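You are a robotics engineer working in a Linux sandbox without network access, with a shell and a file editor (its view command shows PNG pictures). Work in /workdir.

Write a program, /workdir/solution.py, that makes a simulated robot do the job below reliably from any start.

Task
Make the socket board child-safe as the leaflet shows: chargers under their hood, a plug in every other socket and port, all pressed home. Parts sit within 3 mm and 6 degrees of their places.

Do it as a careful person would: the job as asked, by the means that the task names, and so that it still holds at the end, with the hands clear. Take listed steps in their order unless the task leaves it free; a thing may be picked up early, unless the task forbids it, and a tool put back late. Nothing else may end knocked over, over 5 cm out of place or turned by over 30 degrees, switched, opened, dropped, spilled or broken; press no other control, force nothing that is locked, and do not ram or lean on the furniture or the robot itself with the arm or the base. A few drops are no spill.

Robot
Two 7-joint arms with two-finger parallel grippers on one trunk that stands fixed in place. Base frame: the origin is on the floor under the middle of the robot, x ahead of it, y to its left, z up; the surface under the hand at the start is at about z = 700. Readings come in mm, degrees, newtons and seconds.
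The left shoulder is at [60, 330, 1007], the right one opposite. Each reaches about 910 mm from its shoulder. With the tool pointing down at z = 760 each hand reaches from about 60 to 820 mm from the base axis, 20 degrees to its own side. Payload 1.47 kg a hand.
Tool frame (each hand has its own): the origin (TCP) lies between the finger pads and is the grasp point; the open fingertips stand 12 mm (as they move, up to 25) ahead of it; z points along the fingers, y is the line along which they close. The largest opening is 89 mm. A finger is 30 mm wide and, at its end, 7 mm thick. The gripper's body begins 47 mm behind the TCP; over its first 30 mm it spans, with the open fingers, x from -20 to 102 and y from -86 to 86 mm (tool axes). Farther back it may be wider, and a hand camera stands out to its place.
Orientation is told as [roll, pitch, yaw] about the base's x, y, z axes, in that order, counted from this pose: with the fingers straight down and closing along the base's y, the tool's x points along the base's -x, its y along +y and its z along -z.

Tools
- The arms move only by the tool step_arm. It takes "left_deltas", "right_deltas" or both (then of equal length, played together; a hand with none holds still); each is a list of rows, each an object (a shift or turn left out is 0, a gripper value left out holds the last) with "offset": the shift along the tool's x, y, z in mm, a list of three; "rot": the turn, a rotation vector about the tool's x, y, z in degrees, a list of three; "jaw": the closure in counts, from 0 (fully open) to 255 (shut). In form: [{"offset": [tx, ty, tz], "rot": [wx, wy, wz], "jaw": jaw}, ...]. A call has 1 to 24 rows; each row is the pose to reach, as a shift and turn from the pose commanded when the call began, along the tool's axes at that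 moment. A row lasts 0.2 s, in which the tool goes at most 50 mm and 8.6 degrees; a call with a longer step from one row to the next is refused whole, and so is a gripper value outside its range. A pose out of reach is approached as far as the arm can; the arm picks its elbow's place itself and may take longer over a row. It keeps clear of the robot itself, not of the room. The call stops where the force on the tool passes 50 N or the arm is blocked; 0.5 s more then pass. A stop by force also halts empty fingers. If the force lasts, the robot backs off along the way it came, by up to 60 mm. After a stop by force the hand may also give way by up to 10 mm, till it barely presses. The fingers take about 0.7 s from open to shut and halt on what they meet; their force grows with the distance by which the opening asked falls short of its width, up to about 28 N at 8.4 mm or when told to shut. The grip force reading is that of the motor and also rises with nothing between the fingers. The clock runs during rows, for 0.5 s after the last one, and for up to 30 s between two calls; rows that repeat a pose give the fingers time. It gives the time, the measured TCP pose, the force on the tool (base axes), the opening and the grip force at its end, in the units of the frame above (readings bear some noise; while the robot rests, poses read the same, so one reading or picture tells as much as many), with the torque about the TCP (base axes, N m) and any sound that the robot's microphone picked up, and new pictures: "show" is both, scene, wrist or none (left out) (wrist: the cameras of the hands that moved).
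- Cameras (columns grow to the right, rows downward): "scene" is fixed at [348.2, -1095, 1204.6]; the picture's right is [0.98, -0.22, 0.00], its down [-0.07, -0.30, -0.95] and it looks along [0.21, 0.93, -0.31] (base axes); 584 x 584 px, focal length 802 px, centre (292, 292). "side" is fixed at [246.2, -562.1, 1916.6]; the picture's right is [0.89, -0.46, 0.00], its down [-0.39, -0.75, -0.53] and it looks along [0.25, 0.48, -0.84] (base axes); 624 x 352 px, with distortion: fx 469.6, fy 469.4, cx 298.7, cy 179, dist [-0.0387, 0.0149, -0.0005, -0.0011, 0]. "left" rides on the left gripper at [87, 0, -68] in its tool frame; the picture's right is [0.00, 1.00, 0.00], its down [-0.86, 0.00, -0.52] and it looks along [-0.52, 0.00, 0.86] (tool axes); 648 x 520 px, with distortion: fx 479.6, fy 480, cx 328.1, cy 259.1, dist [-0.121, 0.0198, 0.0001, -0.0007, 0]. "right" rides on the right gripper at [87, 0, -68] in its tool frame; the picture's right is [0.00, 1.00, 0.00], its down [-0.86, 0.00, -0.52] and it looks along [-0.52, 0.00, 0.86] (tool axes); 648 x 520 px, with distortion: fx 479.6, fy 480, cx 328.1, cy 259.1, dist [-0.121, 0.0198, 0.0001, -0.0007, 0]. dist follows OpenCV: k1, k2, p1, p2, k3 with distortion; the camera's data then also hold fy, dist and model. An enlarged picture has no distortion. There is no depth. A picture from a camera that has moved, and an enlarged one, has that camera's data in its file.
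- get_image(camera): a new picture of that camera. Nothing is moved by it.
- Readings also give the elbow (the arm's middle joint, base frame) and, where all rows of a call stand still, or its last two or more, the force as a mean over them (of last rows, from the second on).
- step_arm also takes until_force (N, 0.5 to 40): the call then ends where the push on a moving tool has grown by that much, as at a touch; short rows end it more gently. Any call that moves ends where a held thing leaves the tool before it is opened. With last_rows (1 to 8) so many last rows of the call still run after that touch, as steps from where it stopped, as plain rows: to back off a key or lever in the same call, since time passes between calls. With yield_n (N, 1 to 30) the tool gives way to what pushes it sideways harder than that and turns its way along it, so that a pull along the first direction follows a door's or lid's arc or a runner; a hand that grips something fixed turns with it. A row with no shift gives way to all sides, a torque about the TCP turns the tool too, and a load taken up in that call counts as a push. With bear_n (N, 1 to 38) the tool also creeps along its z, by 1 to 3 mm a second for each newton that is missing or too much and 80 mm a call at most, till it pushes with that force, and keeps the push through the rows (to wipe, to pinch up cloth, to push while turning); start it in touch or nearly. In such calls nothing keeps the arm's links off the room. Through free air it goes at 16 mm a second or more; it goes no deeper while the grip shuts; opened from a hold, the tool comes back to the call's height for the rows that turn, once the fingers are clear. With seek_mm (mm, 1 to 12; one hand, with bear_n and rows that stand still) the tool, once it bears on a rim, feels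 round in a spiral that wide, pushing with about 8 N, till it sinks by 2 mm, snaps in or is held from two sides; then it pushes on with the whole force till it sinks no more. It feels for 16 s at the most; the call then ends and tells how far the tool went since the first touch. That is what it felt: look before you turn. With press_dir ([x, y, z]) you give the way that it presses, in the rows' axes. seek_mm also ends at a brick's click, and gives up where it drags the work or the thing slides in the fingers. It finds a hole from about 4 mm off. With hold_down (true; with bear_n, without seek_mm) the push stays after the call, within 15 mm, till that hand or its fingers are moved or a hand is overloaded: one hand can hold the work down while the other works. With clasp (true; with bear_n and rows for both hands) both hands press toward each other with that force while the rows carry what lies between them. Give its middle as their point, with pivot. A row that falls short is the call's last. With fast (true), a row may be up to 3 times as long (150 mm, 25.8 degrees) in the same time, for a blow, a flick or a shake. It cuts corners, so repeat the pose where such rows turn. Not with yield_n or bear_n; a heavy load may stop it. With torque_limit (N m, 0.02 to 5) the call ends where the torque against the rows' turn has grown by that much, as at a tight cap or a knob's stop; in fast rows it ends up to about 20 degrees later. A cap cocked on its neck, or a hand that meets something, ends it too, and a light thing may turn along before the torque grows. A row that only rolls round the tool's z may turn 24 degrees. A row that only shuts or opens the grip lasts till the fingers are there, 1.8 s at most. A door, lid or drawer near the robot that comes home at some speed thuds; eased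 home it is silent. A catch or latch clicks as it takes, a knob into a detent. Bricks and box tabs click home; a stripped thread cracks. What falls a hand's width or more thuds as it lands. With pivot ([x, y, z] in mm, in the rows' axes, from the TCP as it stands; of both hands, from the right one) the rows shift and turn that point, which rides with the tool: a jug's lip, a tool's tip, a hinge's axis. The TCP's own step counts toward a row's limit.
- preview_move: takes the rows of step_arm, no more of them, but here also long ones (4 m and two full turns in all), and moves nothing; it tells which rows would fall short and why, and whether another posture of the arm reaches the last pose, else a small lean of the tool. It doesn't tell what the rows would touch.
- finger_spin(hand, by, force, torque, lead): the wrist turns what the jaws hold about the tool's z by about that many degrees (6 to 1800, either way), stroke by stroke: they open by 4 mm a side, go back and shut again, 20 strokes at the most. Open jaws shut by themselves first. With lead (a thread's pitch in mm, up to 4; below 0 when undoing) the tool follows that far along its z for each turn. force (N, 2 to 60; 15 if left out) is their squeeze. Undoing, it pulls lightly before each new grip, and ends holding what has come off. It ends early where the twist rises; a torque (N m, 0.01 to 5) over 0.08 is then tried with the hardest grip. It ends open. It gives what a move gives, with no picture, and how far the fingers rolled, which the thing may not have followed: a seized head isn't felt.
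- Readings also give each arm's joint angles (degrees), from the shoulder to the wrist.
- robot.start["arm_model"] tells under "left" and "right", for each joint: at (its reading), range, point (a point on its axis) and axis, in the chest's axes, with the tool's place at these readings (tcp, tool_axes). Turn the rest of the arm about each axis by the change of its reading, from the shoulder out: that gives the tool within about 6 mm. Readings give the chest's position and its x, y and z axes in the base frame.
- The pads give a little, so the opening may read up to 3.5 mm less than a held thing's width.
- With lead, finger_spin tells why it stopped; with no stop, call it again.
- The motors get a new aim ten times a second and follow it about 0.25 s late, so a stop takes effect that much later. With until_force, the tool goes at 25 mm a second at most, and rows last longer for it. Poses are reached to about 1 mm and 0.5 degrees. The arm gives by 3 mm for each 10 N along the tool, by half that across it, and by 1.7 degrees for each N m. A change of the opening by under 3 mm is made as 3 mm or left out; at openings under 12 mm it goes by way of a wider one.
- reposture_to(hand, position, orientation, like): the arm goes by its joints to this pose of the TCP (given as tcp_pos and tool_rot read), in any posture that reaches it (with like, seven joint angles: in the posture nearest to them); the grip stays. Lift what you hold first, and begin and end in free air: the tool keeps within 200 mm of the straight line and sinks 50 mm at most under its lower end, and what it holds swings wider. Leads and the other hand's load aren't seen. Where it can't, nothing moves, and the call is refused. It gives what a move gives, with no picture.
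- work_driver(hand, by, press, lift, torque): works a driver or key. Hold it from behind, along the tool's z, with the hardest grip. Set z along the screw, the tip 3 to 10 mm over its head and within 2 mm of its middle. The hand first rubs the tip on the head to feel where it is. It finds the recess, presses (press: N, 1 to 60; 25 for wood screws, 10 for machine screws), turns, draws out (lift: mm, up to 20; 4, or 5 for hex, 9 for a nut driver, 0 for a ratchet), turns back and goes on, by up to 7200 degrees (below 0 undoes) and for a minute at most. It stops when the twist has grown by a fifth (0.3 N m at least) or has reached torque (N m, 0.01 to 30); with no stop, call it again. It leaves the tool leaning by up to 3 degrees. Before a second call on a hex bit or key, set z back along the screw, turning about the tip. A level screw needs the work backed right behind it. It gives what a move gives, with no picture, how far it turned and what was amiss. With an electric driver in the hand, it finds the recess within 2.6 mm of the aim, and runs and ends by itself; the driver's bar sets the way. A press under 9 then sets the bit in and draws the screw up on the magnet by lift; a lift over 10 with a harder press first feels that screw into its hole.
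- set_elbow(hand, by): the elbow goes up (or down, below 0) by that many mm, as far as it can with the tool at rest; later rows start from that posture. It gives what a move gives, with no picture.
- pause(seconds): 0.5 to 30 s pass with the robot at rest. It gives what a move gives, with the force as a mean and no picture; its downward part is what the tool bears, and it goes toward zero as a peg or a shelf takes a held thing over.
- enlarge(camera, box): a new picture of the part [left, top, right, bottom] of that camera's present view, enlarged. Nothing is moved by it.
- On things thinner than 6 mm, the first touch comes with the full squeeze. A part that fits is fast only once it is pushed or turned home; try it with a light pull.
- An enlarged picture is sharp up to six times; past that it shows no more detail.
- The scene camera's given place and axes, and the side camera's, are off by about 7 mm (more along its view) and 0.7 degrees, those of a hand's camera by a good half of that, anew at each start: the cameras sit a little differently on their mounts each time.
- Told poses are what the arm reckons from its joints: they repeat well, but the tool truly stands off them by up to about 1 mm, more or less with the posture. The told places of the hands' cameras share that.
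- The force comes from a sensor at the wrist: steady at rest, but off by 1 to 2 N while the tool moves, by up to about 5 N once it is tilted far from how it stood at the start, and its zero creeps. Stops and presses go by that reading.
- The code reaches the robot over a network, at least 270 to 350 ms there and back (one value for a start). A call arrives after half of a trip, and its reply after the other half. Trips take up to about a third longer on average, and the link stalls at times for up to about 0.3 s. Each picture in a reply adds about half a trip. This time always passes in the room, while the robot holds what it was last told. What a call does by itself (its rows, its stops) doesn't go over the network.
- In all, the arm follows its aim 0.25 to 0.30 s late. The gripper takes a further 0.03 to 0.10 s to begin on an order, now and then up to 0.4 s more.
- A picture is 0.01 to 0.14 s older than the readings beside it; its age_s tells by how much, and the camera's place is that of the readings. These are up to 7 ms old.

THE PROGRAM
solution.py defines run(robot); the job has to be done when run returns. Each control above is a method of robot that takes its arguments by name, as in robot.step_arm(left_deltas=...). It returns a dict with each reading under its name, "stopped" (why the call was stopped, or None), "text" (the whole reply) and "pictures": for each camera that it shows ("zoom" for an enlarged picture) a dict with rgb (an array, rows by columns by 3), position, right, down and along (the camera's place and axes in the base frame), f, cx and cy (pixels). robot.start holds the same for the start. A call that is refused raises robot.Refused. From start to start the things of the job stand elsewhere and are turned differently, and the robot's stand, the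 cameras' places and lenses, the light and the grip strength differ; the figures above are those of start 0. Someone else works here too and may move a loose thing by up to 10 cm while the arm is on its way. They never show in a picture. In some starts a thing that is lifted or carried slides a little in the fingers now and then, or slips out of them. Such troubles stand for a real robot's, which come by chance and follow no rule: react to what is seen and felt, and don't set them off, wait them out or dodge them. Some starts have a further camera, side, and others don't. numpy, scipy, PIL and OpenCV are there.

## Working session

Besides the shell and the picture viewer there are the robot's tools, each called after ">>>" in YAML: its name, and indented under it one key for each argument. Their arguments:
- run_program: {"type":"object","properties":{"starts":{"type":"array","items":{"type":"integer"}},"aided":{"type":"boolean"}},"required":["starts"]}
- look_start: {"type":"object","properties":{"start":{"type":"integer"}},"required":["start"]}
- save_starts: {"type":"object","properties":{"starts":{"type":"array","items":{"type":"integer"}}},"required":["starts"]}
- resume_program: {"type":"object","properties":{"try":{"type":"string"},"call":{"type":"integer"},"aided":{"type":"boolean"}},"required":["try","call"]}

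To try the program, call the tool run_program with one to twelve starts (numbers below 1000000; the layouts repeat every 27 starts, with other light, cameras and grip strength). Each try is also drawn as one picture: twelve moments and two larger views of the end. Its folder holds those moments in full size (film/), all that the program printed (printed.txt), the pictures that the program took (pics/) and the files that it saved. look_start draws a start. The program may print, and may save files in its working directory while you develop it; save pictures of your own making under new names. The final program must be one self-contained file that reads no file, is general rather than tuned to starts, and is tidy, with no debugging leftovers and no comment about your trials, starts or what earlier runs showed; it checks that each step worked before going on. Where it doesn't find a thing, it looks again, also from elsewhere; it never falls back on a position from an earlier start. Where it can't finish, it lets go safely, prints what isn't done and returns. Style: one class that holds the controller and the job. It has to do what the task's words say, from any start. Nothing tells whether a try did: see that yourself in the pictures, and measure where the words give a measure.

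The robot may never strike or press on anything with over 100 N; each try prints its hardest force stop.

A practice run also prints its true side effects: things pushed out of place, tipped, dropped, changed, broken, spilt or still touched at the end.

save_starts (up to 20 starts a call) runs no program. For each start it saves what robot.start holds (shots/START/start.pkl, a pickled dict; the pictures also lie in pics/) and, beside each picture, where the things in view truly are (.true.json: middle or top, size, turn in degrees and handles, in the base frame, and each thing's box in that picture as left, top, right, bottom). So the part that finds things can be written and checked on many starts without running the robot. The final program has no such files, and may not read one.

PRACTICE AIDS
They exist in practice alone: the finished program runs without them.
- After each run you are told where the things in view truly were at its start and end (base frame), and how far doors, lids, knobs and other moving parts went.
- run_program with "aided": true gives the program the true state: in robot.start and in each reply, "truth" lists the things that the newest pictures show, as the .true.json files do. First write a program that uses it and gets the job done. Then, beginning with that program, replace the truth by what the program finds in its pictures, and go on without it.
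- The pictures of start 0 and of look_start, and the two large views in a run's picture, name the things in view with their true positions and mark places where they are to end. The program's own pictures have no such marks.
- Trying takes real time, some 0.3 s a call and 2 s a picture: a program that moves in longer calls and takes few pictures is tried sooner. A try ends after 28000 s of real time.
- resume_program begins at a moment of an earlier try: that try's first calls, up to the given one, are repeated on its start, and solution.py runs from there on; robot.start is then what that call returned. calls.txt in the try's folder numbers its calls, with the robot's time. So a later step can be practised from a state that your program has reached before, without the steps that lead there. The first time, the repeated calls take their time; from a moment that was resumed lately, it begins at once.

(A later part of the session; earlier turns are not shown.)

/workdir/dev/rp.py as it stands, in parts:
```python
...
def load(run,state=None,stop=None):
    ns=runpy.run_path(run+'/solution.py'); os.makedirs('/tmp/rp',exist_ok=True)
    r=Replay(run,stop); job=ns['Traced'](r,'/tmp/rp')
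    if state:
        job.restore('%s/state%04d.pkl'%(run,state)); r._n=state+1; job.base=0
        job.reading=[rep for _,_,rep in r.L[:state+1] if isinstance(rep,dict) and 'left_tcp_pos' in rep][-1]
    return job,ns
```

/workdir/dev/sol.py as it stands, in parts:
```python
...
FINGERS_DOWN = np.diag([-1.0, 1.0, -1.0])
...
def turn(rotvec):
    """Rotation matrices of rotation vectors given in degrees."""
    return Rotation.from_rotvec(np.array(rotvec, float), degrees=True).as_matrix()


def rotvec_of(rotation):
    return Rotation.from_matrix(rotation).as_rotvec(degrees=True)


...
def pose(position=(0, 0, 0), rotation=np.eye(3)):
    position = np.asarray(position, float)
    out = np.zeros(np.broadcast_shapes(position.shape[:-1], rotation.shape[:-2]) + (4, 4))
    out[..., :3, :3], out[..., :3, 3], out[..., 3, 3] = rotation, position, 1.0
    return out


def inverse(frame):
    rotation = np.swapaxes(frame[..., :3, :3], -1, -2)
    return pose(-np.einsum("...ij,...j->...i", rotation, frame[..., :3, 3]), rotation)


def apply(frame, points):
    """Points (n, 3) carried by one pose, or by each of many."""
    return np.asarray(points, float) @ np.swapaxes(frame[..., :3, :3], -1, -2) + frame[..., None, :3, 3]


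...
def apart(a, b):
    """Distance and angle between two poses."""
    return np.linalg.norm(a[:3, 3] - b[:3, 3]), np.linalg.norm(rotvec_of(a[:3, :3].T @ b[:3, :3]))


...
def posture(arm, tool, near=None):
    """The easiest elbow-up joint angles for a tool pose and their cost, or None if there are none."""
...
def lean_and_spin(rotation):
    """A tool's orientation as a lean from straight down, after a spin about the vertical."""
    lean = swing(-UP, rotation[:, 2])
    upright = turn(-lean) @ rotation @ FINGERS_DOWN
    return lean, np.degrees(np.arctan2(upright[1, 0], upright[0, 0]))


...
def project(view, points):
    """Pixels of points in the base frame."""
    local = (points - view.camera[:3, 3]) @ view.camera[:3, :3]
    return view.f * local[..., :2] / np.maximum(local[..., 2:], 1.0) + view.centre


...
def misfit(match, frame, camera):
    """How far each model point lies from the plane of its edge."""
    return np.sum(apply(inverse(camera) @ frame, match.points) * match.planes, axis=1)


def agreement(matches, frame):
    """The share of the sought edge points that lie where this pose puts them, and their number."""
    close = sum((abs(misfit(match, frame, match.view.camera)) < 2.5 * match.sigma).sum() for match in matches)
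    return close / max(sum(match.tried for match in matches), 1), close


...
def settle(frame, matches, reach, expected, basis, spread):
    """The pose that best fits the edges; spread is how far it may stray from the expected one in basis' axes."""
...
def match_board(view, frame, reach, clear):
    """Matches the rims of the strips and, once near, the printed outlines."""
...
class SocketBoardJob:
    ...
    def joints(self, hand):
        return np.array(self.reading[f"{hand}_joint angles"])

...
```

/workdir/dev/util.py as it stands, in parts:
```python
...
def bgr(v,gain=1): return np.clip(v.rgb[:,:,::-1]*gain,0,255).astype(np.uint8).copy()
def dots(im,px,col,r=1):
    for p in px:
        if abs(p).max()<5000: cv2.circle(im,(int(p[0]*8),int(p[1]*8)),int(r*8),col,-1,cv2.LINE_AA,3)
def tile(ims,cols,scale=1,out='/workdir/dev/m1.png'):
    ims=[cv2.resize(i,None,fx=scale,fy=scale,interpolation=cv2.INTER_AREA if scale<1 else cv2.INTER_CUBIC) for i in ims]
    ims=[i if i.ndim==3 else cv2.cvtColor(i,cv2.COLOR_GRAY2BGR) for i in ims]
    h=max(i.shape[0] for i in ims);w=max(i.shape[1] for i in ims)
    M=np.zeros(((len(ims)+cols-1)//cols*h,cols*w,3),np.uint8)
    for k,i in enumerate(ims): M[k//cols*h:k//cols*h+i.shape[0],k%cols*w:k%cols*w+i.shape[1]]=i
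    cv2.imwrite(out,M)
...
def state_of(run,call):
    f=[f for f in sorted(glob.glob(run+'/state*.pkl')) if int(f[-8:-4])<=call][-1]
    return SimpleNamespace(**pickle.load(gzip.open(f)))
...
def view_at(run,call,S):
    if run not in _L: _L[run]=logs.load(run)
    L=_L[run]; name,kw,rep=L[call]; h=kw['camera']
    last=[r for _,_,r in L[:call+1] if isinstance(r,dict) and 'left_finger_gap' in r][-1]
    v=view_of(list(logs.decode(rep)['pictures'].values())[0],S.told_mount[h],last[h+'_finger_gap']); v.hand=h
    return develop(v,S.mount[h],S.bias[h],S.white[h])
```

View /workdir/dev/m1.png

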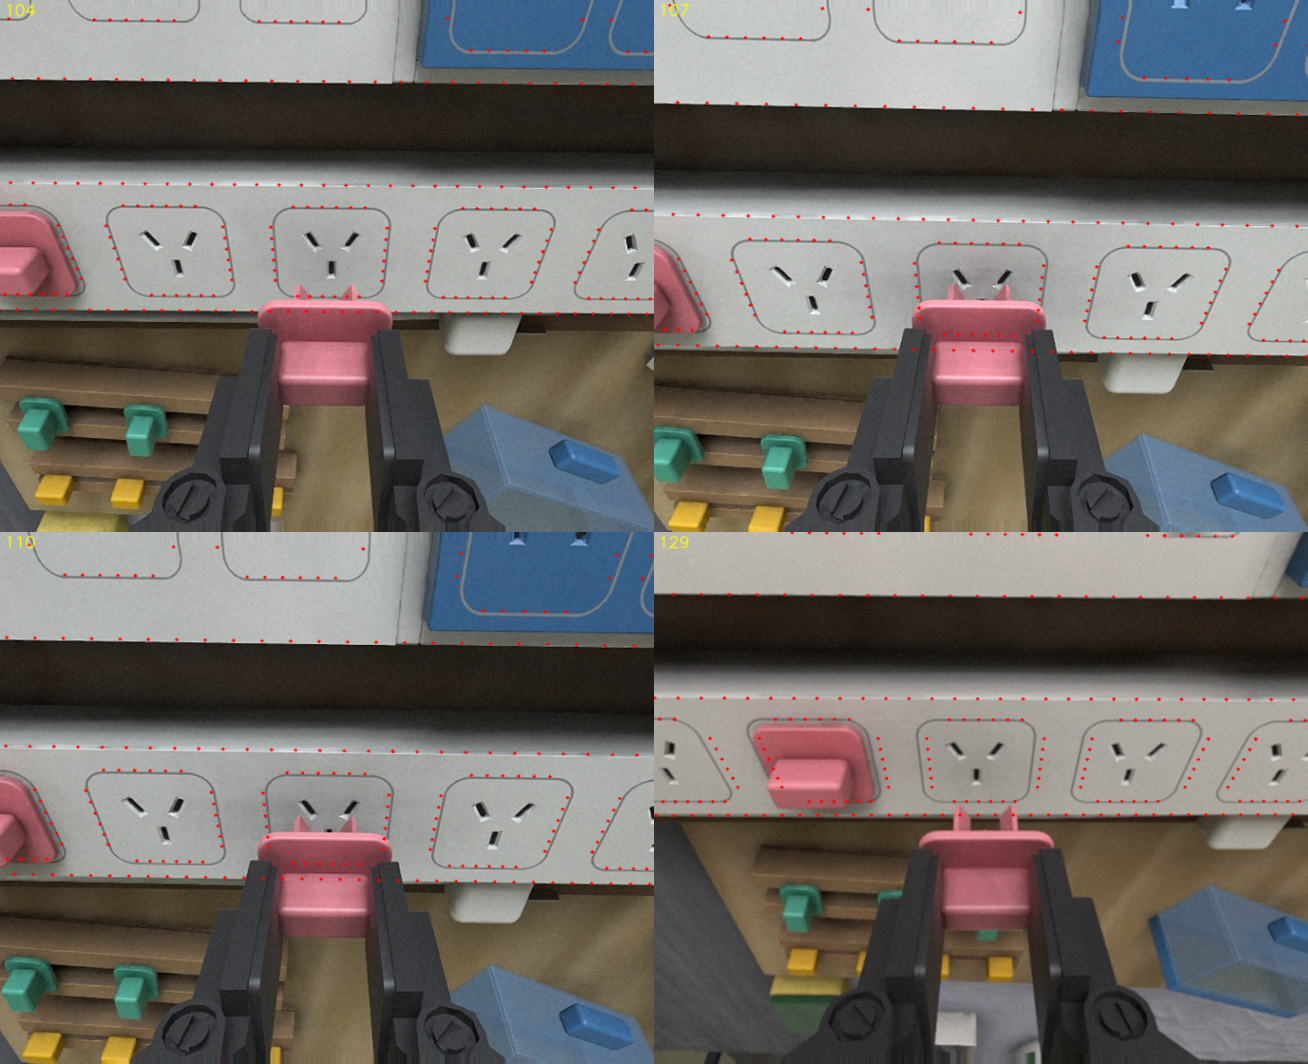

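```bash
cd /workdir && cat > dev/t12.py <<'E'
from util import *
run=sys.argv[1]; c=int(sys.argv[2])
S=state_of(run,c); v=view_at(run,c,S); frame=S.board; ims=[]
for reach in (2.5,1.2,0.6,0.6):
    m=match_board(v,frame,reach,v.clear)
    e0=misfit(m,frame,v.camera)
    im=bgr(v)
    P=apply(frame,m.points); px=project(v,P); n=m.planes@v.camera[:3,:3].T
    for p,q in zip(px,project(v,P-10*e0[:,None]*n)): cv2.line(im,tuple(np.int32(p)),tuple(np.int32(q)),(0,0,255),1,cv2.LINE_AA)
    dots(im,px,(0,255,0),1.2); ims.append(im)
    frame=settle(frame,[m],reach,S.board,S.board,(2,2,1,0.2,0.2,0.5)); d=inverse(S.board)@frame
    print(reach,agreement([m],frame),d[:3,3],rotvec_of(d[:3,:3]))
tile(ims[::3],2,1.4)
E
python dev/t12.py runs/014_start11 107
```

```text
2.5 (np.float64(0.8154761904761905), np.int64(137)) [-0.78  0.29  0.27] [ 0.01 -0.09  0.01]
1.2 (np.float64(0.8192771084337349), np.int64(136)) [-0.87  0.23  0.36] [ 0.03 -0.15 -0.04]
0.6 (np.float64(0.8493975903614458), np.int64(141)) [-0.93  0.17  0.43] [ 0.04 -0.17 -0.08]
0.6 (np.float64(0.8493975903614458), np.int64(141)) [-0.96  0.14  0.48] [ 0.04 -0.18 -0.09]
```

```bash
cd /workdir && cat > dev/t12.py <<'E'
from util import *
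for f in sorted(glob.glob('runs/014_start11/state*.pkl'))[:14]:
    B=pickle.load(gzip.open(f))['board']; print(f[-8:-4],'%.1e'%abs(B[:3,:3].T@B[:3,:3]-np.eye(3)).max(),end='; ')
E
python dev/t12.py; echo; grep -n "SETBACK" runs/014_start11/trace.txt | cut -c1-110 | awk '{ $1="";$2=""; print}' | sort | uniq -c; grep -n -B12 "found no way" runs/014_start11/trace.txt | cut -c1-200 | tail -14;  grep -B6 "does not get" runs/014_start11/trace.txt | cut -c1-200 | head -12
```

```text
0035 1.3e-09; 0062 1.7e-04; 0115 6.0e-02; 0137 1.8e-15; 0165 2.3e-10; 0196 5.7e-04; 0216 1.1e-02; 0239 2.3e-15; 0247 2.3e-15; 0287 3.0e-10; 0319 1.4e-02; 0325 1.4e-02; 0361 6.6e-13; 0419 1.6e-06; 
      1   SETBACK it found no way there; nothing moved
     12   SETBACK the arm does not get to the pose
      9   SETBACK the board is not where it was
      1   SETBACK the charger is not to be made out in the fingers
      6   SETBACK the charger is not where it was
      5   SETBACK the part does not come to rest over its seat
      1   SETBACK the port plug is not seated
      3   SETBACK the port plug is not to be made out in the fingers
      2   SETBACK the port plug is not where it was
      3   SETBACK the three-pin plug is not to be made out in the fingers
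      2   SETBACK the three-pin plug is not where it was
      1   SETBACK the two-pin plug is not seated
      3   SETBACK the two-pin plug is not to be made out in the fingers
      3   SETBACK the two-pin plug is not where it was
      3   SETBACK there is no way to take the port plug
      3   SETBACK there is no way to take the three-pin plug
      2   SETBACK there is no way to take the two-pin plug
606-[945 1909] in hand port plug [477.4, -44.3, 802.6] tilt 5 yaw -173 share 0.19 moved [2.5, -0.0, -1.5] [0.0, -2.9, -0.0]
607-[945 1909] SETBACK the port plug is not to be made out in the fingers
608-[948 1916] STOP stopped in row 7 (right hand): the force on the tool changed by as much as was asked; the commanded pose now lies on the row's line, as far along as the tool got [ 0.3  0.3 -0.9]
609-[950 1919] === deliver port plug [401.  88. 710.]
610-[957 1934] inspect port plug [401.7, 87.7, 708.9] tilt 89 yaw -78 share 0.59
611-[957 1934] plan None
612-[957 1934] SETBACK there is no way to take the port plug
613-[957 1934] === deliver charger [534. 405. 756.]
614-[961 1943] inspect charger [536.1, 405.3, 755.7] tilt 4 yaw 90 share 0.55
615-[961 1943] plan left w 34.0 skew 0 seat 2 cost 1.2 pitch 15 end [717.9, -10.2, 766.0] tilt 0 tooltilt 15
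616-[963 1948] before the grasp charger [536.4, 404.1, 755.3] tilt 4 yaw 91 share 0.57
617-[967 1955] in hand charger [535.4, 402.7, 795.1] tilt 0 yaw 91 share 0.61 moved [1.8, -0.2, 0.3] [0.2, 4.9, -0.1]
618:[971 1963] SETBACK it found no way there; nothing moved
[1238 2564] inspect hood [857.6, -282.4, 741.1] tilt 90 yaw 158 share 0.94
[1238 2564] plan right w 56.6 skew 0 seat None cost 12.0 pitch 90 end [795.3, -325.4, 781.0] tilt 90 tooltilt 30
[1240 2571] before the grasp hood [857.4, -282.5, 741.4] tilt 90 yaw 158 share 0.97
[1244 2578] in hand hood [857.9, -283.6, 781.0] tilt 90 yaw 158 share 0.98 moved [1.5, -0.3, 1.3] [0.2, 0.7, 0.0]
[1253 2603] inspect hood [770.5, -339.8, 781.4] tilt 90 yaw 43 share 0.86
[1253 2603] plan right w 14.0 skew 0 seat 0 cost 5.2 pitch 30 end [753.5, -3.5, 757.6] tilt 0 tooltilt 30
[1260 2631] SETBACK the arm does not get to the pose
[1260 2631] === deliver hood [ 770. -340.  781.]
[1268 2655] inspect hood [770.4, -339.8, 781.0] tilt 90 yaw 14 share 0.84
[1268 2655] plan right w 14.0 skew 0 seat 0 cost 5.2 pitch 30 end [753.5, -3.5, 757.6] tilt 0 tooltilt 30
[1274 2678] SETBACK the arm does not get to the pose
[1274 2678] === deliver hood [ 770. -340.  781.]
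```

```bash
cd /workdir && cat > dev/moves.py <<'E'
from util import *
run=sys.argv[1]; L=logs.load(run); S=state_of(run,int(sys.argv[2]))
def tool(r,h): return pose(r[h+'_tcp_pos'],Rotation.from_euler('xyz',r[h+'_tool_rot'],degrees=True).as_matrix()@FINGERS_DOWN)
for c in range(int(sys.argv[2]),int(sys.argv[3])+1):
    name,kw,rep=L[c]
    prev=[r for _,_,r in L[:c] if isinstance(r,dict) and 'left_tcp_pos' in r][-1]
    if name=='step_arm':
        h='left' if 'left_deltas' in kw else 'right'; rows=kw[h+'_deltas']
        end=tool(prev,h)@pose(rows[-1]['offset'],turn(rows[-1]['rot'])); p=posture(S.arms[h],end); T=tool(rep,h); l,s=lean_and_spin(T[:3,:3])
        print(c,h,len(rows),'to',end[:3,3].round(),'miss',np.round(apart(end,T),1),'lean',l[:2].round(),'spin %.0f'%s,'q',np.round(rep[h+'_joint angles']),'want',None if p is None else p.joints.round(),rep['stopped'] and rep['stopped'][:60])
    else: print(c,name,{k:np.round(v) if k not in('hand','camera') else v for k,v in kw.items()} if name!='enlarge' else '',rep if isinstance(rep,str) else '')
E
python dev/moves.py runs/014_start11 73 80; python dev/moves.py runs/014_start11 966 972;  python dev/moves.py runs/014_start11 1252 1260; grep -c reposture runs/014_start11/calls.txt; python -c "
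import pickle;s=pickle.load(open('/workdir/shots/0/start.pkl','rb'));print(s['arm_model']['left']['range'],s['arm_model']['right']['range'])"
```

```text
73 enlarge  
74 left 11 to [636. 163. 774.] miss [2.  0.4] lean [ 2. -3.] spin -150 q [  2.  38.  17.  98. -19.  44.  59.] want [20. 37. -4. 99. -1. 42. 48.] None
75 left 10 to [636. 163. 748.] miss [1.2 0.4] lean [ 2. -3.] spin -150 q [  4.  41.  15.  98. -20.  41.  60.] want [16. 40.  1. 99. -5. 39. 51.] None
76 left 1 to [636. 163. 750.] miss [1.3 0. ] lean [ 2. -3.] spin -150 q [  4.  41.  15.  98. -20.  41.  60.] want [16. 40.  1. 98. -5. 40. 51.] None
77 left 3 to [633. 161. 785.] miss [0.4 0. ] lean [ 2. -3.] spin -150 q [  3.  37.  16.  98. -18.  45.  59.] want [16. 36.  1. 99. -5. 43. 51.] None
78 left 4 to [667. 179. 873.] miss [1.8 0.3] lean [-5. 10.] spin -151 q [-1. 45. 20. 69. -7. 77. 46.] want [11. 44.  1. 68.  7. 77. 39.] None
79 enlarge  
80 left 9 to [586. 188. 869.] miss [1.5 0.3] lean [ -6. -17.] spin -86 q [  5.  12.  10. 127.  -0.  24. 108.] want [ 15.  12.  -0. 127.   4.  24. 105.] None
966 left 4 to [536. 410. 823.] miss [0.5 0.1] lean [-10.  -0.] spin 90 q [ 96. -62. -97. 118. -57.  67. -65.] want [ -21.   16.    9.  122.   11.   45. -111.] None
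967 enlarge  
968 left 14 to [710. -12. 854.] miss [23.9  4.9] lean [  1. -10.] spin -177 q [176. -79. -94.  58. -87.  87.  57.] want [31. 57. -3. 52. -4. 63. 39.] None
969 left 1 to [710. -12. 854.] miss [23.7  5. ] lean [  0. -10.] spin -177 q [176. -79. -94.  58. -87.  87.  57.] want [31. 57. -3. 52. -4. 63. 39.] None
970 left 5 to [ 640.   10. 1025.] miss [1.6 0.2] lean [  0. -10.] spin -177 q [174. -64. -86.  60. -77. 101.  59.] want [35. 33. -6. 65. -2. 74. 33.] None
971 reposture_to {'hand': 'left', 'position': array([520., 250., 965.]), 'orientation': array([  0.,   0., 180.]), 'like': array([-66.,  -1.,  75., 118.,   1.,  63.,   9.])} REFUSED it found no way there; nothing moved
972 left 3 to [ 640.   11. 1044.] miss [0.6 0.3] lean [  0. -10.] spin -177 q [175. -59. -91.  57. -71. 100.  57.] want [34. 33. -5. 61. -2. 78. 33.] None
1252 right 8 to [ 665. -371. 1005.] miss [0.8 0.4] lean [ -3. -19.] spin 55 q [-11.  12.   8. 102.  -4.  47. 124.] want [ -4.  12.   1. 102.  -3.  47. 123.] None
1253 enlarge  
1254 right 24 to [ 681. -381.  893.] miss [0.7 0.2] lean [ 16. -37.] spin -117 q [-61.  33.  56. 121.  -7.   7. -74.] want [ -42.   23.   38.  118.   40.   11. -111.] None
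1255 right 20 to [ 693. -389.  805.] miss [35.5  8.7] lean [ 30. -50.] spin 23 q [ -82.   88.   74.  111.  -91.   16. -175.] want [ -16.   55.  -14.   97.  -72.  -57. -144.] None
1256 right 3 to [ 693. -389.  805.] miss [35.3  8.1] lean [ 30. -50.] spin 23 q [ -81.   86.   72.  112.  -91.   14. -174.] want [ -17.   55.  -13.   97.  -73.  -56. -144.] None
1257 right 5 to [ 632. -388. 1010.] miss [1.1 0.1] lean [ 30. -50.] spin 23 q [ -96.   77.   95.  126.  -75.   28. -175.] want [-79.   2.  65. 125.  82.  37.  78.] None
1258 reposture_to {'hand': 'right', 'position': array([ 520., -250.,  965.]), 'orientation': array([  0.,   0., 180.]), 'like': array([-65.,  -1.,  75., 118.,   1.,  63.,   9.])} 
1259 right 24 to [ 663. -365.  833.] miss [0.9 0.3] lean [ 26. -42.] spin -4 q [ -70.   55.   57.  122.  -54.   -2. -159.] want [-17.  41.  -8. 105. -88. -43. -96.] None
1260 right 6 to [ 693. -388.  805.] miss [37.1  7.9] lean [ 31. -49.] spin 24 q [ -81.   86.   73.  112.  -89.   14. -176.] want [ -18.   55.  -11.   96.  -74.  -55. -144.] None
16
[[-175.0, 175.0], [-116.0, 118.0], [-175.0, 175.0], [-3.0, 181.0], [-175.0, 175.0], [-95.0, 178.0], [-175.0, 175.0]] [[-175.0, 175.0], [-116.0, 118.0], [-175.0, 175.0], [-3.0, 181.0], [-175.0, 175.0], [-95.0, 178.0], [-175.0, 175.0]]
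```

```bash
cd /workdir && cat > dev/t12.py <<'E'
from util import *
run='runs/014_start11'; L=logs.load(run); S=state_of(run,100)
def tool(r,h): return pose(r[h+'_tcp_pos'],Rotation.from_euler('xyz',r[h+'_tool_rot'],degrees=True).as_matrix()@FINGERS_DOWN)
out={'left':[],'right':[]}; t0=0
for c,(name,kw,rep) in enumerate(L):
    if name=='reposture_to' and isinstance(rep,dict) and c<1300: print(c,np.round(kw['like']),np.round(rep[kw['hand']+'_joint angles']),'from',np.round(prev[kw['hand']+'_joint angles']),'%.1fs'%(rep['time_s']-prev['time_s']))
    if isinstance(rep,dict) and 'left_tcp_pos' in rep: prev=rep
    if name=='step_arm':
        h='left' if 'left_deltas' in kw else 'right'
        if len(kw[h+'_deltas'])>8:
            q=np.array(rep[h+'_joint angles']); out[h].append('%d:%d/%d'%(c,q[2],q[1]))
for h in out: print(h,' '.join(out[h][:150:2]))
print(L[1258][2]['text'][:900])
E
python dev/t12.py
```

```text
2 [-33. -17.   3. 112.   1.  84. -30.] [-31. -17.   2. 112.   1.  85. -30.] from [  38.  -21.  -15.  115.   -6.   85. -156.] 3.7s
4 [-33. -17.   3. 112.   1.  84. -30.] [-31. -17.   1. 112.   0.  85. -30.] from [  86.  -21.  -50.  107.  -16.   86. -141.] 3.6s
990 [-66.  -1.  75. 118.   1.  63.   9.] [-42.  -0.  52. 117.   0.  63.  10.] from [174. -68. -80.  66. -90. 102.  67.] 5.9s
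1229 [-65.  -1.  75. 118.   1.  63.   9.] [-56.  -1.  66. 118.   1.  63.  10.] from [175. -58. -92.  73. -82. 103.  36.] 5.8s
1258 [-65.  -1.  75. 118.   1.  63.   9.] [-64.  -1.  74. 118.   1.  63.  10.] from [ -96.   77.   95.  126.  -75.   28. -175.] 4.7s
1272 [-65.  -1.  75. 118.   1.  63.   9.] [-63.  -0.  73. 117.   0.  63.  10.] from [ -95.   81.   99.  125.  -79.   34. -175.] 4.8s
1286 [-65.  -1.  75. 118.   1.  63.   9.] [-64.  -1.  74. 118.   1.  63.   9.] from [ -95.   80.   98.  125.  -78.   33. -175.] 4.8s
left 13:10/17 18:33/45 37:25/37 63:13/20 66:5/51 74:16/38 80:10/11 88:21/55 94:19/6 117:-5/39 127:-4/39 134:-12/49 140:-45/47 166:-40/50 176:-2/47 194:-31/65 201:-32/65 213:-32/72 217:-27/25 223:-33/-20 243:7/24 250:-8/42 261:14/48 290:-29/47 301:-39/60 317:-23/71 324:-4/3 328:-27/52 333:-22/59 341:-60/2 346:-28/71 355:-47/-28 382:-9/34 389:-31/56 396:-153/19 927:-112/-29 931:-54/-53 956:-76/-44 968:-93/-78 974:-85/-88 981:-84/-89 1003:60/43 1009:37/50 1017:34/63 1024:31/43 1032:24/15 1037:51/10 1041:26/25 1049:-24/55 1067:18/56 1072:-58/50 1081:-40/42 1089:-26/37 1095:-66/27 1098:-48/50 1106:-16/49 1113:-61/96 1124:-153/19 1138:-129/-2 1143:-130/-50 1151:-86/-100 1158:-123/-59 1167:-96/-67 1173:-116/-70 1196:-36/-85 1218:-68/-97 1221:-83/-72 1303:-40/-82
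right 29:22/1 34:31/44 97:121/-67 112:123/-72 116:20/-19 230:148/-55 236:119/-63 240:-20/-18 366:38/35 374:-12/57 397:110/-89 422:88/-72 432:107/-29 445:130/-61 485:117/-51 491:135/-49 499:132/-52 517:121/-60 525:144/-33 530:111/-44 534:118/-57 552:118/-58 558:137/-44 575:132/-63 583:105/-37 608:117/-59 614:137/-45 619:89/-4 633:48/56 639:45/34 656:38/55 664:23/39 697:78/45 703:49/48 709:32/31 733:42/43 747:35/32 753:34/17 761:59/33 767:36/37 781:31/21 799:29/45 806:-82/39 814:-36/24 830:-24/27 837:-71/35 843:-21/49 853:-26/0 858:-26/44 865:-71/11 873:-19/19 914:-15/0 932:-1/8 948:-5/25 1131:-48/-29 1164:-77/51 1213:-152/19 1226:-91/-71 1236:51/45 1245:30/47 1251:15/15 1255:73/87 1261:72/53 1264:76/37 1269:70/78 1275:73/54 1278:78/39 1283:72/83 1289:99/32 1304:78/60 1308:73/85 1314:75/56 1317:80/42 1322:72/82 1328:70/50
time_s: 2622.9
left_tcp_pos: [400.7, 520.8, 1099.9]
left_tool_rot: [0.2, -0.1, 179.7]
left_wrist_force: [-0.5, -0.2, 0.6]
left_ft_torque: [0.04, -0.06, -0.01]
left_finger_gap: 88.4
left_grasp_force: 0.1
left_joint angles: [87.6, -78.0, -44.5, 104.7, -60.9, 128.4, 27.4]
left_elbow: [85.0, 610.2, 1105.2]
right_tcp_pos: [519.8, -250.0, 964.8]
right_tool_rot: [0.2, 0.0, 179.8]
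right_wrist_force: [0.8, -0.5, 0.1]
right_ft_torque: [0.13, 0.11, 0.0]
right_finger_gap: 22.8
right_grasp_force: 0.0
right_joint angles: [-64.1, -0.9, 73.8, 117.6, 0.7, 62.7, 9.5]
right_elbow: [109.9, -317.0, 1300.1]
chest position: [-0.1, 0.1, 1007.0]
chest axes: [[1.0, 0.0, 0.0], [0.0, 1.0, 0.0], [0.0, 0.0, 1.0]]
```

```bash
cd /workdir && wc -l src/*.py && cat src/a_geometry.py src/b_shapes.py
```

```text
  220 src/a_geometry.py
  146 src/b_shapes.py
  427 src/c_vision.py
  113 src/d_map.py
  248 src/e_plan.py
  281 src/f_job.py
  323 src/g_handle.py
 1758 total
"""Makes the socket board child-safe: safety plugs, port plugs, chargers, then the hood.

Lengths are in mm, forces in N; poses are 4 x 4 matrices in the base frame unless named otherwise.
"""
import itertools
from functools import lru_cache
from types import SimpleNamespace

import cv2
import numpy as np
from scipy.ndimage import maximum_filter1d
from scipy.optimize import least_squares
from scipy.spatial import ConvexHull
from scipy.spatial.transform import Rotation, Slerp

# ---------------------------------------------------------------- poses

UP = np.array([0.0, 0.0, 1.0])
FINGERS_DOWN = np.diag([-1.0, 1.0, -1.0])


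def unit(v):
    return v / (np.linalg.norm(v, axis=-1, keepdims=True) + 1e-12)


def wrap(degrees):
    return (degrees + 180.0) % 360.0 - 180.0


def turn(rotvec):
    """Rotation matrices of rotation vectors given in degrees."""
    return Rotation.from_rotvec(np.array(rotvec, float), degrees=True).as_matrix()


def rotvec_of(rotation):
    return Rotation.from_matrix(rotation).as_rotvec(degrees=True)


def about(axis, degrees):
    """Rotation matrices about the coordinate axis with this index."""
    angle = np.radians(degrees)
    i, j = (axis + 1) % 3, (axis + 2) % 3
    out = np.zeros(np.shape(angle) + (3, 3))
    out[..., axis, axis] = 1.0
    out[..., i, i] = out[..., j, j] = np.cos(angle)
    out[..., j, i] = np.sin(angle)
    out[..., i, j] = -np.sin(angle)
    return out


def pose(position=(0, 0, 0), rotation=np.eye(3)):
    position = np.asarray(position, float)
    out = np.zeros(np.broadcast_shapes(position.shape[:-1], rotation.shape[:-2]) + (4, 4))
    out[..., :3, :3], out[..., :3, 3], out[..., 3, 3] = rotation, position, 1.0
    return out


def inverse(frame):
    rotation = np.swapaxes(frame[..., :3, :3], -1, -2)
    return pose(-np.einsum("...ij,...j->...i", rotation, frame[..., :3, 3]), rotation)


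def apply(frame, points):
    """Points (n, 3) carried by one pose, or by each of many."""
    return np.asarray(points, float) @ np.swapaxes(frame[..., :3, :3], -1, -2) + frame[..., None, :3, 3]


def shifted(frame, offset):
    out = frame.copy()
    out[..., :3, 3] += offset
    return out


def apart(a, b):
    """Distance and angle between two poses."""
    return np.linalg.norm(a[:3, 3] - b[:3, 3]), np.linalg.norm(rotvec_of(a[:3, :3].T @ b[:3, :3]))


def angle_between(a, b):
    return np.degrees(np.arccos(np.clip(np.sum(unit(a) * unit(b), -1), -1.0, 1.0)))


def swing(start, end):
    """Rotation vector of the shortest turn from one direction to another."""
    axis = np.cross(start, end)
    if np.linalg.norm(axis) < 1e-9:
        axis = np.cross(start, [1.0, 0.0, 0.0])
    return unit(axis) * angle_between(start, end)


def lattice(*axes):
    return np.stack(np.meshgrid(*axes, indexing="ij"), -1).reshape(-1, len(axes)).astype(float)


# ---------------------------------------------------------------- the arm

UPPER_ARM = np.array([52.5, 0.0, 293.0])
FOREARM = np.array([-77.5, 0.0, 342.5])
WRIST_TO_TCP = np.array([-76.0, 0.0, 246.8])
FLANGE = np.diag([-1.0, -1.0, 1.0])
EASY_STRETCH, FULL_STRETCH = 615.0, 646.5


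def arm_of(start, hand):
    """Shoulder, joint signs and joint ranges of one arm."""
    model = start["arm_model"][hand]
    side = np.sign(model["axis"][0][2])
    return SimpleNamespace(shoulder=np.add(start["chest position"], model["point"][0]),
                           signs=np.array([side, 1, side, 1, side, 1, side]), ranges=np.array(model["range"]))


def stretch(arm, tools):
    """Least distance from shoulder to wrist that these tool poses need."""
    axis = tools[..., :3, 2]
    flange = tools[..., :3, 3] - WRIST_TO_TCP[2] * axis - arm.shoulder
    along = np.sum(flange * axis, -1)
    across = np.sqrt(np.maximum(np.sum(flange * flange, -1) - along ** 2, 0.0))
    return np.hypot(across + WRIST_TO_TCP[0], along)


def posture(arm, tool, near=None):
    """The easiest elbow-up joint angles for a tool pose and their cost, or None if there are none."""
    q7 = np.arange(-168.0, 169.0, 3.0)
    hand = tool[:3, :3] @ FLANGE @ about(2, -q7)
    wrist = tool[:3, 3] - hand @ WRIST_TO_TCP - arm.shoulder
    span = np.linalg.norm(wrist, axis=1)
    upper, fore = np.linalg.norm(UPPER_ARM), np.linalg.norm(FOREARM)
    bend = np.arccos(np.clip((span ** 2 - upper ** 2 - fore ** 2) / (2 * upper * fore), -1, 1))
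    q4 = np.degrees(bend) + angle_between(UPPER_ARM, FOREARM)
    in_forearm = about(1, -q4) @ UPPER_ARM + FOREARM
    in_hand = np.einsum("nji,nj->ni", hand, wrist)
    ratio = in_forearm[:, 2] / np.hypot(in_hand[:, 0], in_hand[:, 2])
    best = None
    for wrist_side, shoulder_side in itertools.product((1, -1), repeat=2):
        q6 = wrap(np.degrees(wrist_side * np.arccos(np.clip(ratio, -1, 1))
                             - np.arctan2(in_hand[:, 0], in_hand[:, 2])))
        bent = np.einsum("nij,nj->ni", about(1, q6), in_hand)
        q5 = wrap(np.degrees(np.arctan2(0.0, in_forearm[:, 0]) - np.arctan2(bent[:, 1], bent[:, 0])))
        top = hand @ about(1, -q6) @ about(2, -q5) @ about(1, -q4)
        q1 = np.degrees(np.arctan2(shoulder_side * top[:, 1, 2], shoulder_side * top[:, 0, 2]))
        q2 = shoulder_side * np.degrees(np.arccos(np.clip(top[:, 2, 2], -1, 1)))
        q3 = np.degrees(np.arctan2(shoulder_side * top[:, 2, 1], -shoulder_side * top[:, 2, 0]))
        joints = np.stack([q1, q2, q3, q4, q5, q6, q7], 1) * arm.signs
        free = ((joints > arm.ranges[:, 0] + 5) & (joints < arm.ranges[:, 1] - 5)).all(1)
        normal = top[:, :, 1]
        lean = angle_between(normal, np.cross(UP, wrist))
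        cost = ((lean / 30) ** 2 + (q5 / 70) ** 2 + (q3 / 120) ** 2 + (np.maximum(abs(q7) - 145, 0) / 15) ** 2
                + np.maximum(span - EASY_STRETCH, 0) / 10 + np.maximum(q6 - 120, 0) / 15)
        cost[~free | (span > FULL_STRETCH) | (abs(ratio) > 1) | (lean > 60) | (abs(q5) > 115)] = np.inf
        rank = cost if near is None else cost + (abs(joints[:, 6] - near[6]) / 60) ** 2
        i = np.argmin(rank)
        if np.isfinite(cost[i]) and (best is None or rank[i] < best.rank):
            best = SimpleNamespace(joints=joints[i], cost=cost[i], rank=rank[i])
    return best


def lean_and_spin(rotation):
    """A tool's orientation as a lean from straight down, after a spin about the vertical."""
    lean = swing(-UP, rotation[:, 2])
    upright = turn(-lean) @ rotation @ FINGERS_DOWN
    return lean, np.degrees(np.arctan2(upright[1, 0], upright[0, 0]))


def tool_rotation(lean, spin):
    return turn(lean) @ about(2, spin) @ FINGERS_DOWN


# ---------------------------------------------------------------- the gripper

FULL_GAP = 88.8
FINGER_HALF, FINGER_THICK, PAD_LENGTH = 15.3, 7.0, 38.0
CAMERA_MOUNT = pose([87.0, 0.0, -68.0], about(1, -31.14) @ about(2, 90.0))


def tip_reach(gap):
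    """How far the fingertips stand ahead of the TCP."""
    return np.sqrt(55.0 ** 2 - (gap / 2 - 8.5) ** 2) - 29.6


def finger_boxes(gap):
    """Opposite corners of the pads, their backs and the knuckles, in the tool frame."""
    tip, inner = tip_reach(gap), gap / 2
    one = np.array([[[-FINGER_HALF, inner, tip - 40], [FINGER_HALF, inner + FINGER_THICK, tip]],
                    [[-8.5, inner + FINGER_THICK, tip - 40], [8.5, inner + 14, tip - 8.5]],
                    [[-14.0, inner + 1, tip - 62], [14.0, inner + 21, tip - 40]]])
    return np.concatenate([one, one * [1, -1, 1]])


def box_corners(low, high):
    return lattice(*zip(low, high))


def box_edges(low, high, step):
    """Points along the edges of a box."""
    ticks = [np.linspace(a, b, int(np.ceil(abs(b - a) / step)) + 1) for a, b in zip(low, high)]
    points = lattice(*ticks)
    return points[(np.isclose(points, low) | np.isclose(points, high)).sum(1) >= 2]


@lru_cache(maxsize=None)
def finger_points(gap):
    """Outline of the front ends of both fingers."""
    boxes = finger_boxes(gap)[[0, 1, 3, 4]]
    return np.vstack([box_edges(*box, 7.7 if i % 2 else 5.2) for i, box in enumerate(boxes)])


@lru_cache(maxsize=None)
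def body_points(gap):
    """Outline of the knuckles, the gripper's body, its camera and the wrist."""
    tip, inner = tip_reach(gap), gap / 2
    knuckles = [box_edges(*box, 15.0) for box in finger_boxes(gap)[[2, 5]]]
    links = lattice([-7, 7], [-0.39 * gap - 52, 0.39 * gap + 52], [tip - 66, tip - 82])
    housing = [box_edges([-25, -51, -60], [25, 51, -46], 17.0), box_edges([-37, -48, -153], [37, 48, -125], 30.0),
               box_edges([-57, -18, -119], [-30, 18, -82], 13.0)]
    camera = apply(CAMERA_MOUNT, box_edges([-20, -15, -27], [20, 15, 0], 14.0))
    rings = [apply(pose([0, 0, z], about(2, np.arange(0, 360, 45))), [[40, 0, 0]])[:, 0] for z in (-180, -230, -285)]
    return np.vstack(knuckles + [links, [[0, inner + 33, tip - 55], [0, -inner - 33, tip - 55]]]
                     + housing + [camera] + rings)


# ---------------------------------------------------------------- the things of the job

def block(size, centre, corner=0.0, edge=0.0):
    """A convex piece: a box with rounded upright corners and rounded rims."""
    half = np.array(size) / 2
    points = []
    for quarter, arc, rim, side in lattice(range(4), np.linspace(0, 90, 5), (0, 45, 90), (-1, 1)):
        heading, rim = np.radians(quarter * 90 + arc), np.radians(rim)
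        middle = np.radians(quarter * 90 + 45)
        flat = np.sign([np.cos(middle), np.sin(middle)]) * (half[:2] - corner)
        flat += (corner - edge + edge * np.cos(rim)) * np.array([np.cos(heading), np.sin(heading)])
        points.append([*flat, side * (half[2] - edge + edge * np.sin(rim))])
    return SimpleNamespace(frame=pose(centre), half=half, round=corner, edge=edge, pin=False,
                           points=np.unique(np.round(points, 4), axis=0) + centre)


def blade(size, x, y, yaw=0.0, taper=(0.35, 0.8, 2.0)):
    """A convex piece: a flat pin with a tapered tip that hangs under the seating plane."""
    half = np.array(size) / 2
    frame = pose([x, y, -half[2]], about(2, yaw))
    shank = box_corners(-half + [0, 0, taper[2]], half)
    tip = box_corners(-half + [taper[0], taper[1], 0], half * [1, 1, -1] - [taper[0], taper[1], 0])
    return SimpleNamespace(frame=frame, half=half, pin=True, points=apply(frame, np.vstack([shank, tip])))


def rectangle(x, y, z, width, height, corner, step=4.0):
    """Points and outward normals along the straight sides of a level, rounded rectangle."""
    half, points, normals = (width / 2, height / 2), [], []
    for axis, sign in itertools.product((0, 1), (-1, 1)):
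        run = half[1 - axis] - corner
        for along in np.linspace(-run, run, max(3, int(2 * run / step) + 1)):
            point, normal = np.array([x, y, z], float), np.zeros(3)
            point[axis] += sign * half[axis]
            point[1 - axis] += along
            normal[axis] = sign
            points.append(point)
            normals.append(normal)
    return np.array(points), np.array(normals)


def resting_ways(pieces, middle):
    """The ways a part can lie on a level surface: its rotation, its height and how far it may rock."""
    points = np.vstack([piece.points for piece in pieces])
    ways = []
    for plane in np.unique(np.round(ConvexHull(points).equations, 3), axis=0):
        rotation = turn(swing(unit(plane[:3]), -UP))
        placed = (points - middle) @ rotation.T
        depth = -placed[:, 2].min()
        feet = cv2.convexHull(placed[placed[:, 2] < 0.25 - depth, :2].astype(np.float32))
        margin = cv2.pointPolygonTest(feet, (0.0, 0.0), True) if len(feet) > 2 else -1.0
        if margin > 1.0:
            ways.append(SimpleNamespace(rotation=rotation, height=depth - (rotation @ middle)[2],
                                        rock=np.degrees(np.arctan2(margin, depth)), depth=depth))
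    kept = []
    for way in sorted(ways, key=lambda way: (round(way.depth, 1), -way.rock)):
        if all(angle_between(way.rotation[2], other.rotation[2]) > 12 for other in kept):
            kept.append(way)
    return kept


def part(name, pieces, seats, grips, entry, press, mark=None, outlet=None):
    """A kind of part. Its frame lies where it meets the board, with z up when it is seated.

    grips lists (piece, closing axis, whether it can be pressed home so); entry is the height at which it
    begins to engage, press the force that seats it. A keyed plug has a mark; a charger has an outlet and bare pins.
    """
    volumes = [np.prod(piece.half) for piece in pieces]
    middle = np.average([piece.frame[:3, 3] for piece in pieces], axis=0, weights=volumes)
    points = np.vstack([piece.points for piece in pieces])
    return SimpleNamespace(name=name, pieces=pieces, seats=[pose(seat) for seat in seats], grips=grips, entry=entry,
                           press=press, mark=mark, outlet=outlet, middle=middle, points=points,
                           shadow=ConvexHull(points).area / 4.4,
                           coloured=[piece for piece in pieces if not (outlet and piece.pin)],
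                           radius=np.linalg.norm(points - middle, axis=1).max(), top=points[:, 2].max(),
                           twins=[pose()] if mark is not None else [pose(), pose(rotation=about(2, 180))],
                           ways=resting_ways(pieces, middle))


def middle_of(kind, frame):
    return apply(frame, kind.middle[None])[..., 0, :]


def placed(kind, rotation, middle):
    """The pose of a part that has this rotation and its middle here."""
    return pose(middle - rotation @ kind.middle, rotation)


def turn_between(kind, a, b):
    """The angle between two poses of a part, whichever of its like ends is taken."""
    return min(apart(a @ twin, b)[1] for twin in kind.twins)


STRIP_Y, STRIP_SIZE, BOARD_HEIGHT, PAD_HEIGHT = 44.0, (399.0, 56.0), 41.5, 8.0

THREE_PIN = part(
    "three-pin plug",
    [block((24, 12, 14), (0, 0, 10), 2.0, 2.0), block((36, 36, 3), (0, 0, 1.5), 6.0, 1.0),
     blade((1.5, 6.3, 17), 0, 6.1), blade((1.5, 6.3, 17), -6.8, -6.15, -30), blade((1.5, 6.3, 17), 6.8, -6.15, 30)],
    seats=[(-160 + 56 * i, STRIP_Y, 0) for i in range(6)],
    grips=[(0, 1, True), (0, 0, True), (1, 0, False), (1, 1, False)], entry=17.0, press=23.0,
    mark=np.array([[-4.0, 9.0, 3.1], [4.0, 9.0, 3.1], [0.0, 16.0, 3.1]]))
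TWO_PIN = part(
    "two-pin plug",
    [block((20, 12, 14), (0, 0, 10), 2.0, 2.0), block((30, 22, 3), (0, 0, 1.5), 6.0, 1.0),
     blade((1.5, 6.3, 16), -6.3, 0), blade((1.5, 6.3, 16), 6.3, 0)],
    seats=[(-40 + 42 * i, -STRIP_Y, 0) for i in range(3)],
    grips=[(0, 1, True), (0, 0, True), (1, 0, False), (1, 1, False)], entry=16.0, press=23.0)
PORT_PLUG = part(
    "port plug",
    [block((13, 18, 15), (0, 0, 7.5), 2.0, 2.0), blade((4.5, 12, 9), 0, 0, taper=(0.5, 0.5, 1.0))],
    seats=[(88 + 30 * i, -STRIP_Y, 0) for i in range(4)],
    grips=[(0, 1, True), (0, 0, True), (0, 2, False)], entry=9.0, press=17.0)
CHARGER = part(
    "charger",
    [block((28, 34, 40), (0, 0, 20), 4.0, 4.0), blade((1.5, 6.3, 16), -6.3, 0), blade((1.5, 6.3, 16), 6.3, 0)],
    seats=[(-170 + 39 * i, -STRIP_Y, PAD_HEIGHT) for i in range(3)],
    grips=[(0, 1, True), (0, 0, True)], entry=16.0, press=23.0, outlet=rectangle(0, 0, 40, 12.1, 5.2, 1.0, 1.4))
HOOD = part(
    "hood",
    [block((44, 14, 16), (0, 0, 64.6), 3.0, 3.0), block((131, 51, 56.6), (0, 0, 28.3), 0.5, 0.5)],
    seats=[(-132, -STRIP_Y, 0)],
    grips=[(0, 1, True), (0, 0, True), (1, 1, True), (1, 2, False)], entry=PAD_HEIGHT, press=28.0)
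LEAFLET_ORDER = (THREE_PIN, TWO_PIN, PORT_PLUG, CHARGER, HOOD)

BOARD_PIECES = [block((*STRIP_SIZE, 30), (0, STRIP_Y, -15)), block((*STRIP_SIZE, 30), (0, -STRIP_Y, -15)),
                block((123, 43, PAD_HEIGHT), (-132, -STRIP_Y, PAD_HEIGHT / 2)), block((24, 26, 8), (172, STRIP_Y, 4)),
                block((432, 202, 22), (1, 11, -31)), block((50, 34, 30), (-122, 92, -15))]


def board_lines():
    """The printed outlines round the sockets (dark or light lines) and the strips' rims (shade 0)."""
    printed = [(THREE_PIN, 39.7, 39.7, 8, -1), (TWO_PIN, 32.3, 26.7, 6, -1), (PORT_PLUG, 15.2, 22.8, 4, -1),
               (CHARGER, 32.2, 35.8, 7, 1)]
    runs = [(*rectangle(*seat[:3, 3], width, height, corner), shade)
            for kind, width, height, corner, shade in printed for seat in kind.seats]
    runs += [(*rectangle(0, y, 0, *STRIP_SIZE, 4, 7.0), 0) for y in (STRIP_Y, -STRIP_Y)]
    return SimpleNamespace(points=np.vstack([run[0] for run in runs]), normals=np.vstack([run[1] for run in runs]),
                           shade=np.concatenate([np.full(len(run[0]), run[2]) for run in runs]))


BOARD_LINES = board_lines()
LEAFLET_WIDTH, LEAFLET_SLOPE = 425.0, np.array([150.0, 0.0, 265.0])
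TABLE_LEVEL, MAT_HEIGHT, RACK_HEIGHT, RAIL_WIDTH = 700.0, 15.0, 20.0, 12.0
CELL, MAP_CORNER, MAP_SIZE = 2.0, np.array([50.0, -900.0]), np.array([1300.0, 1800.0])
```

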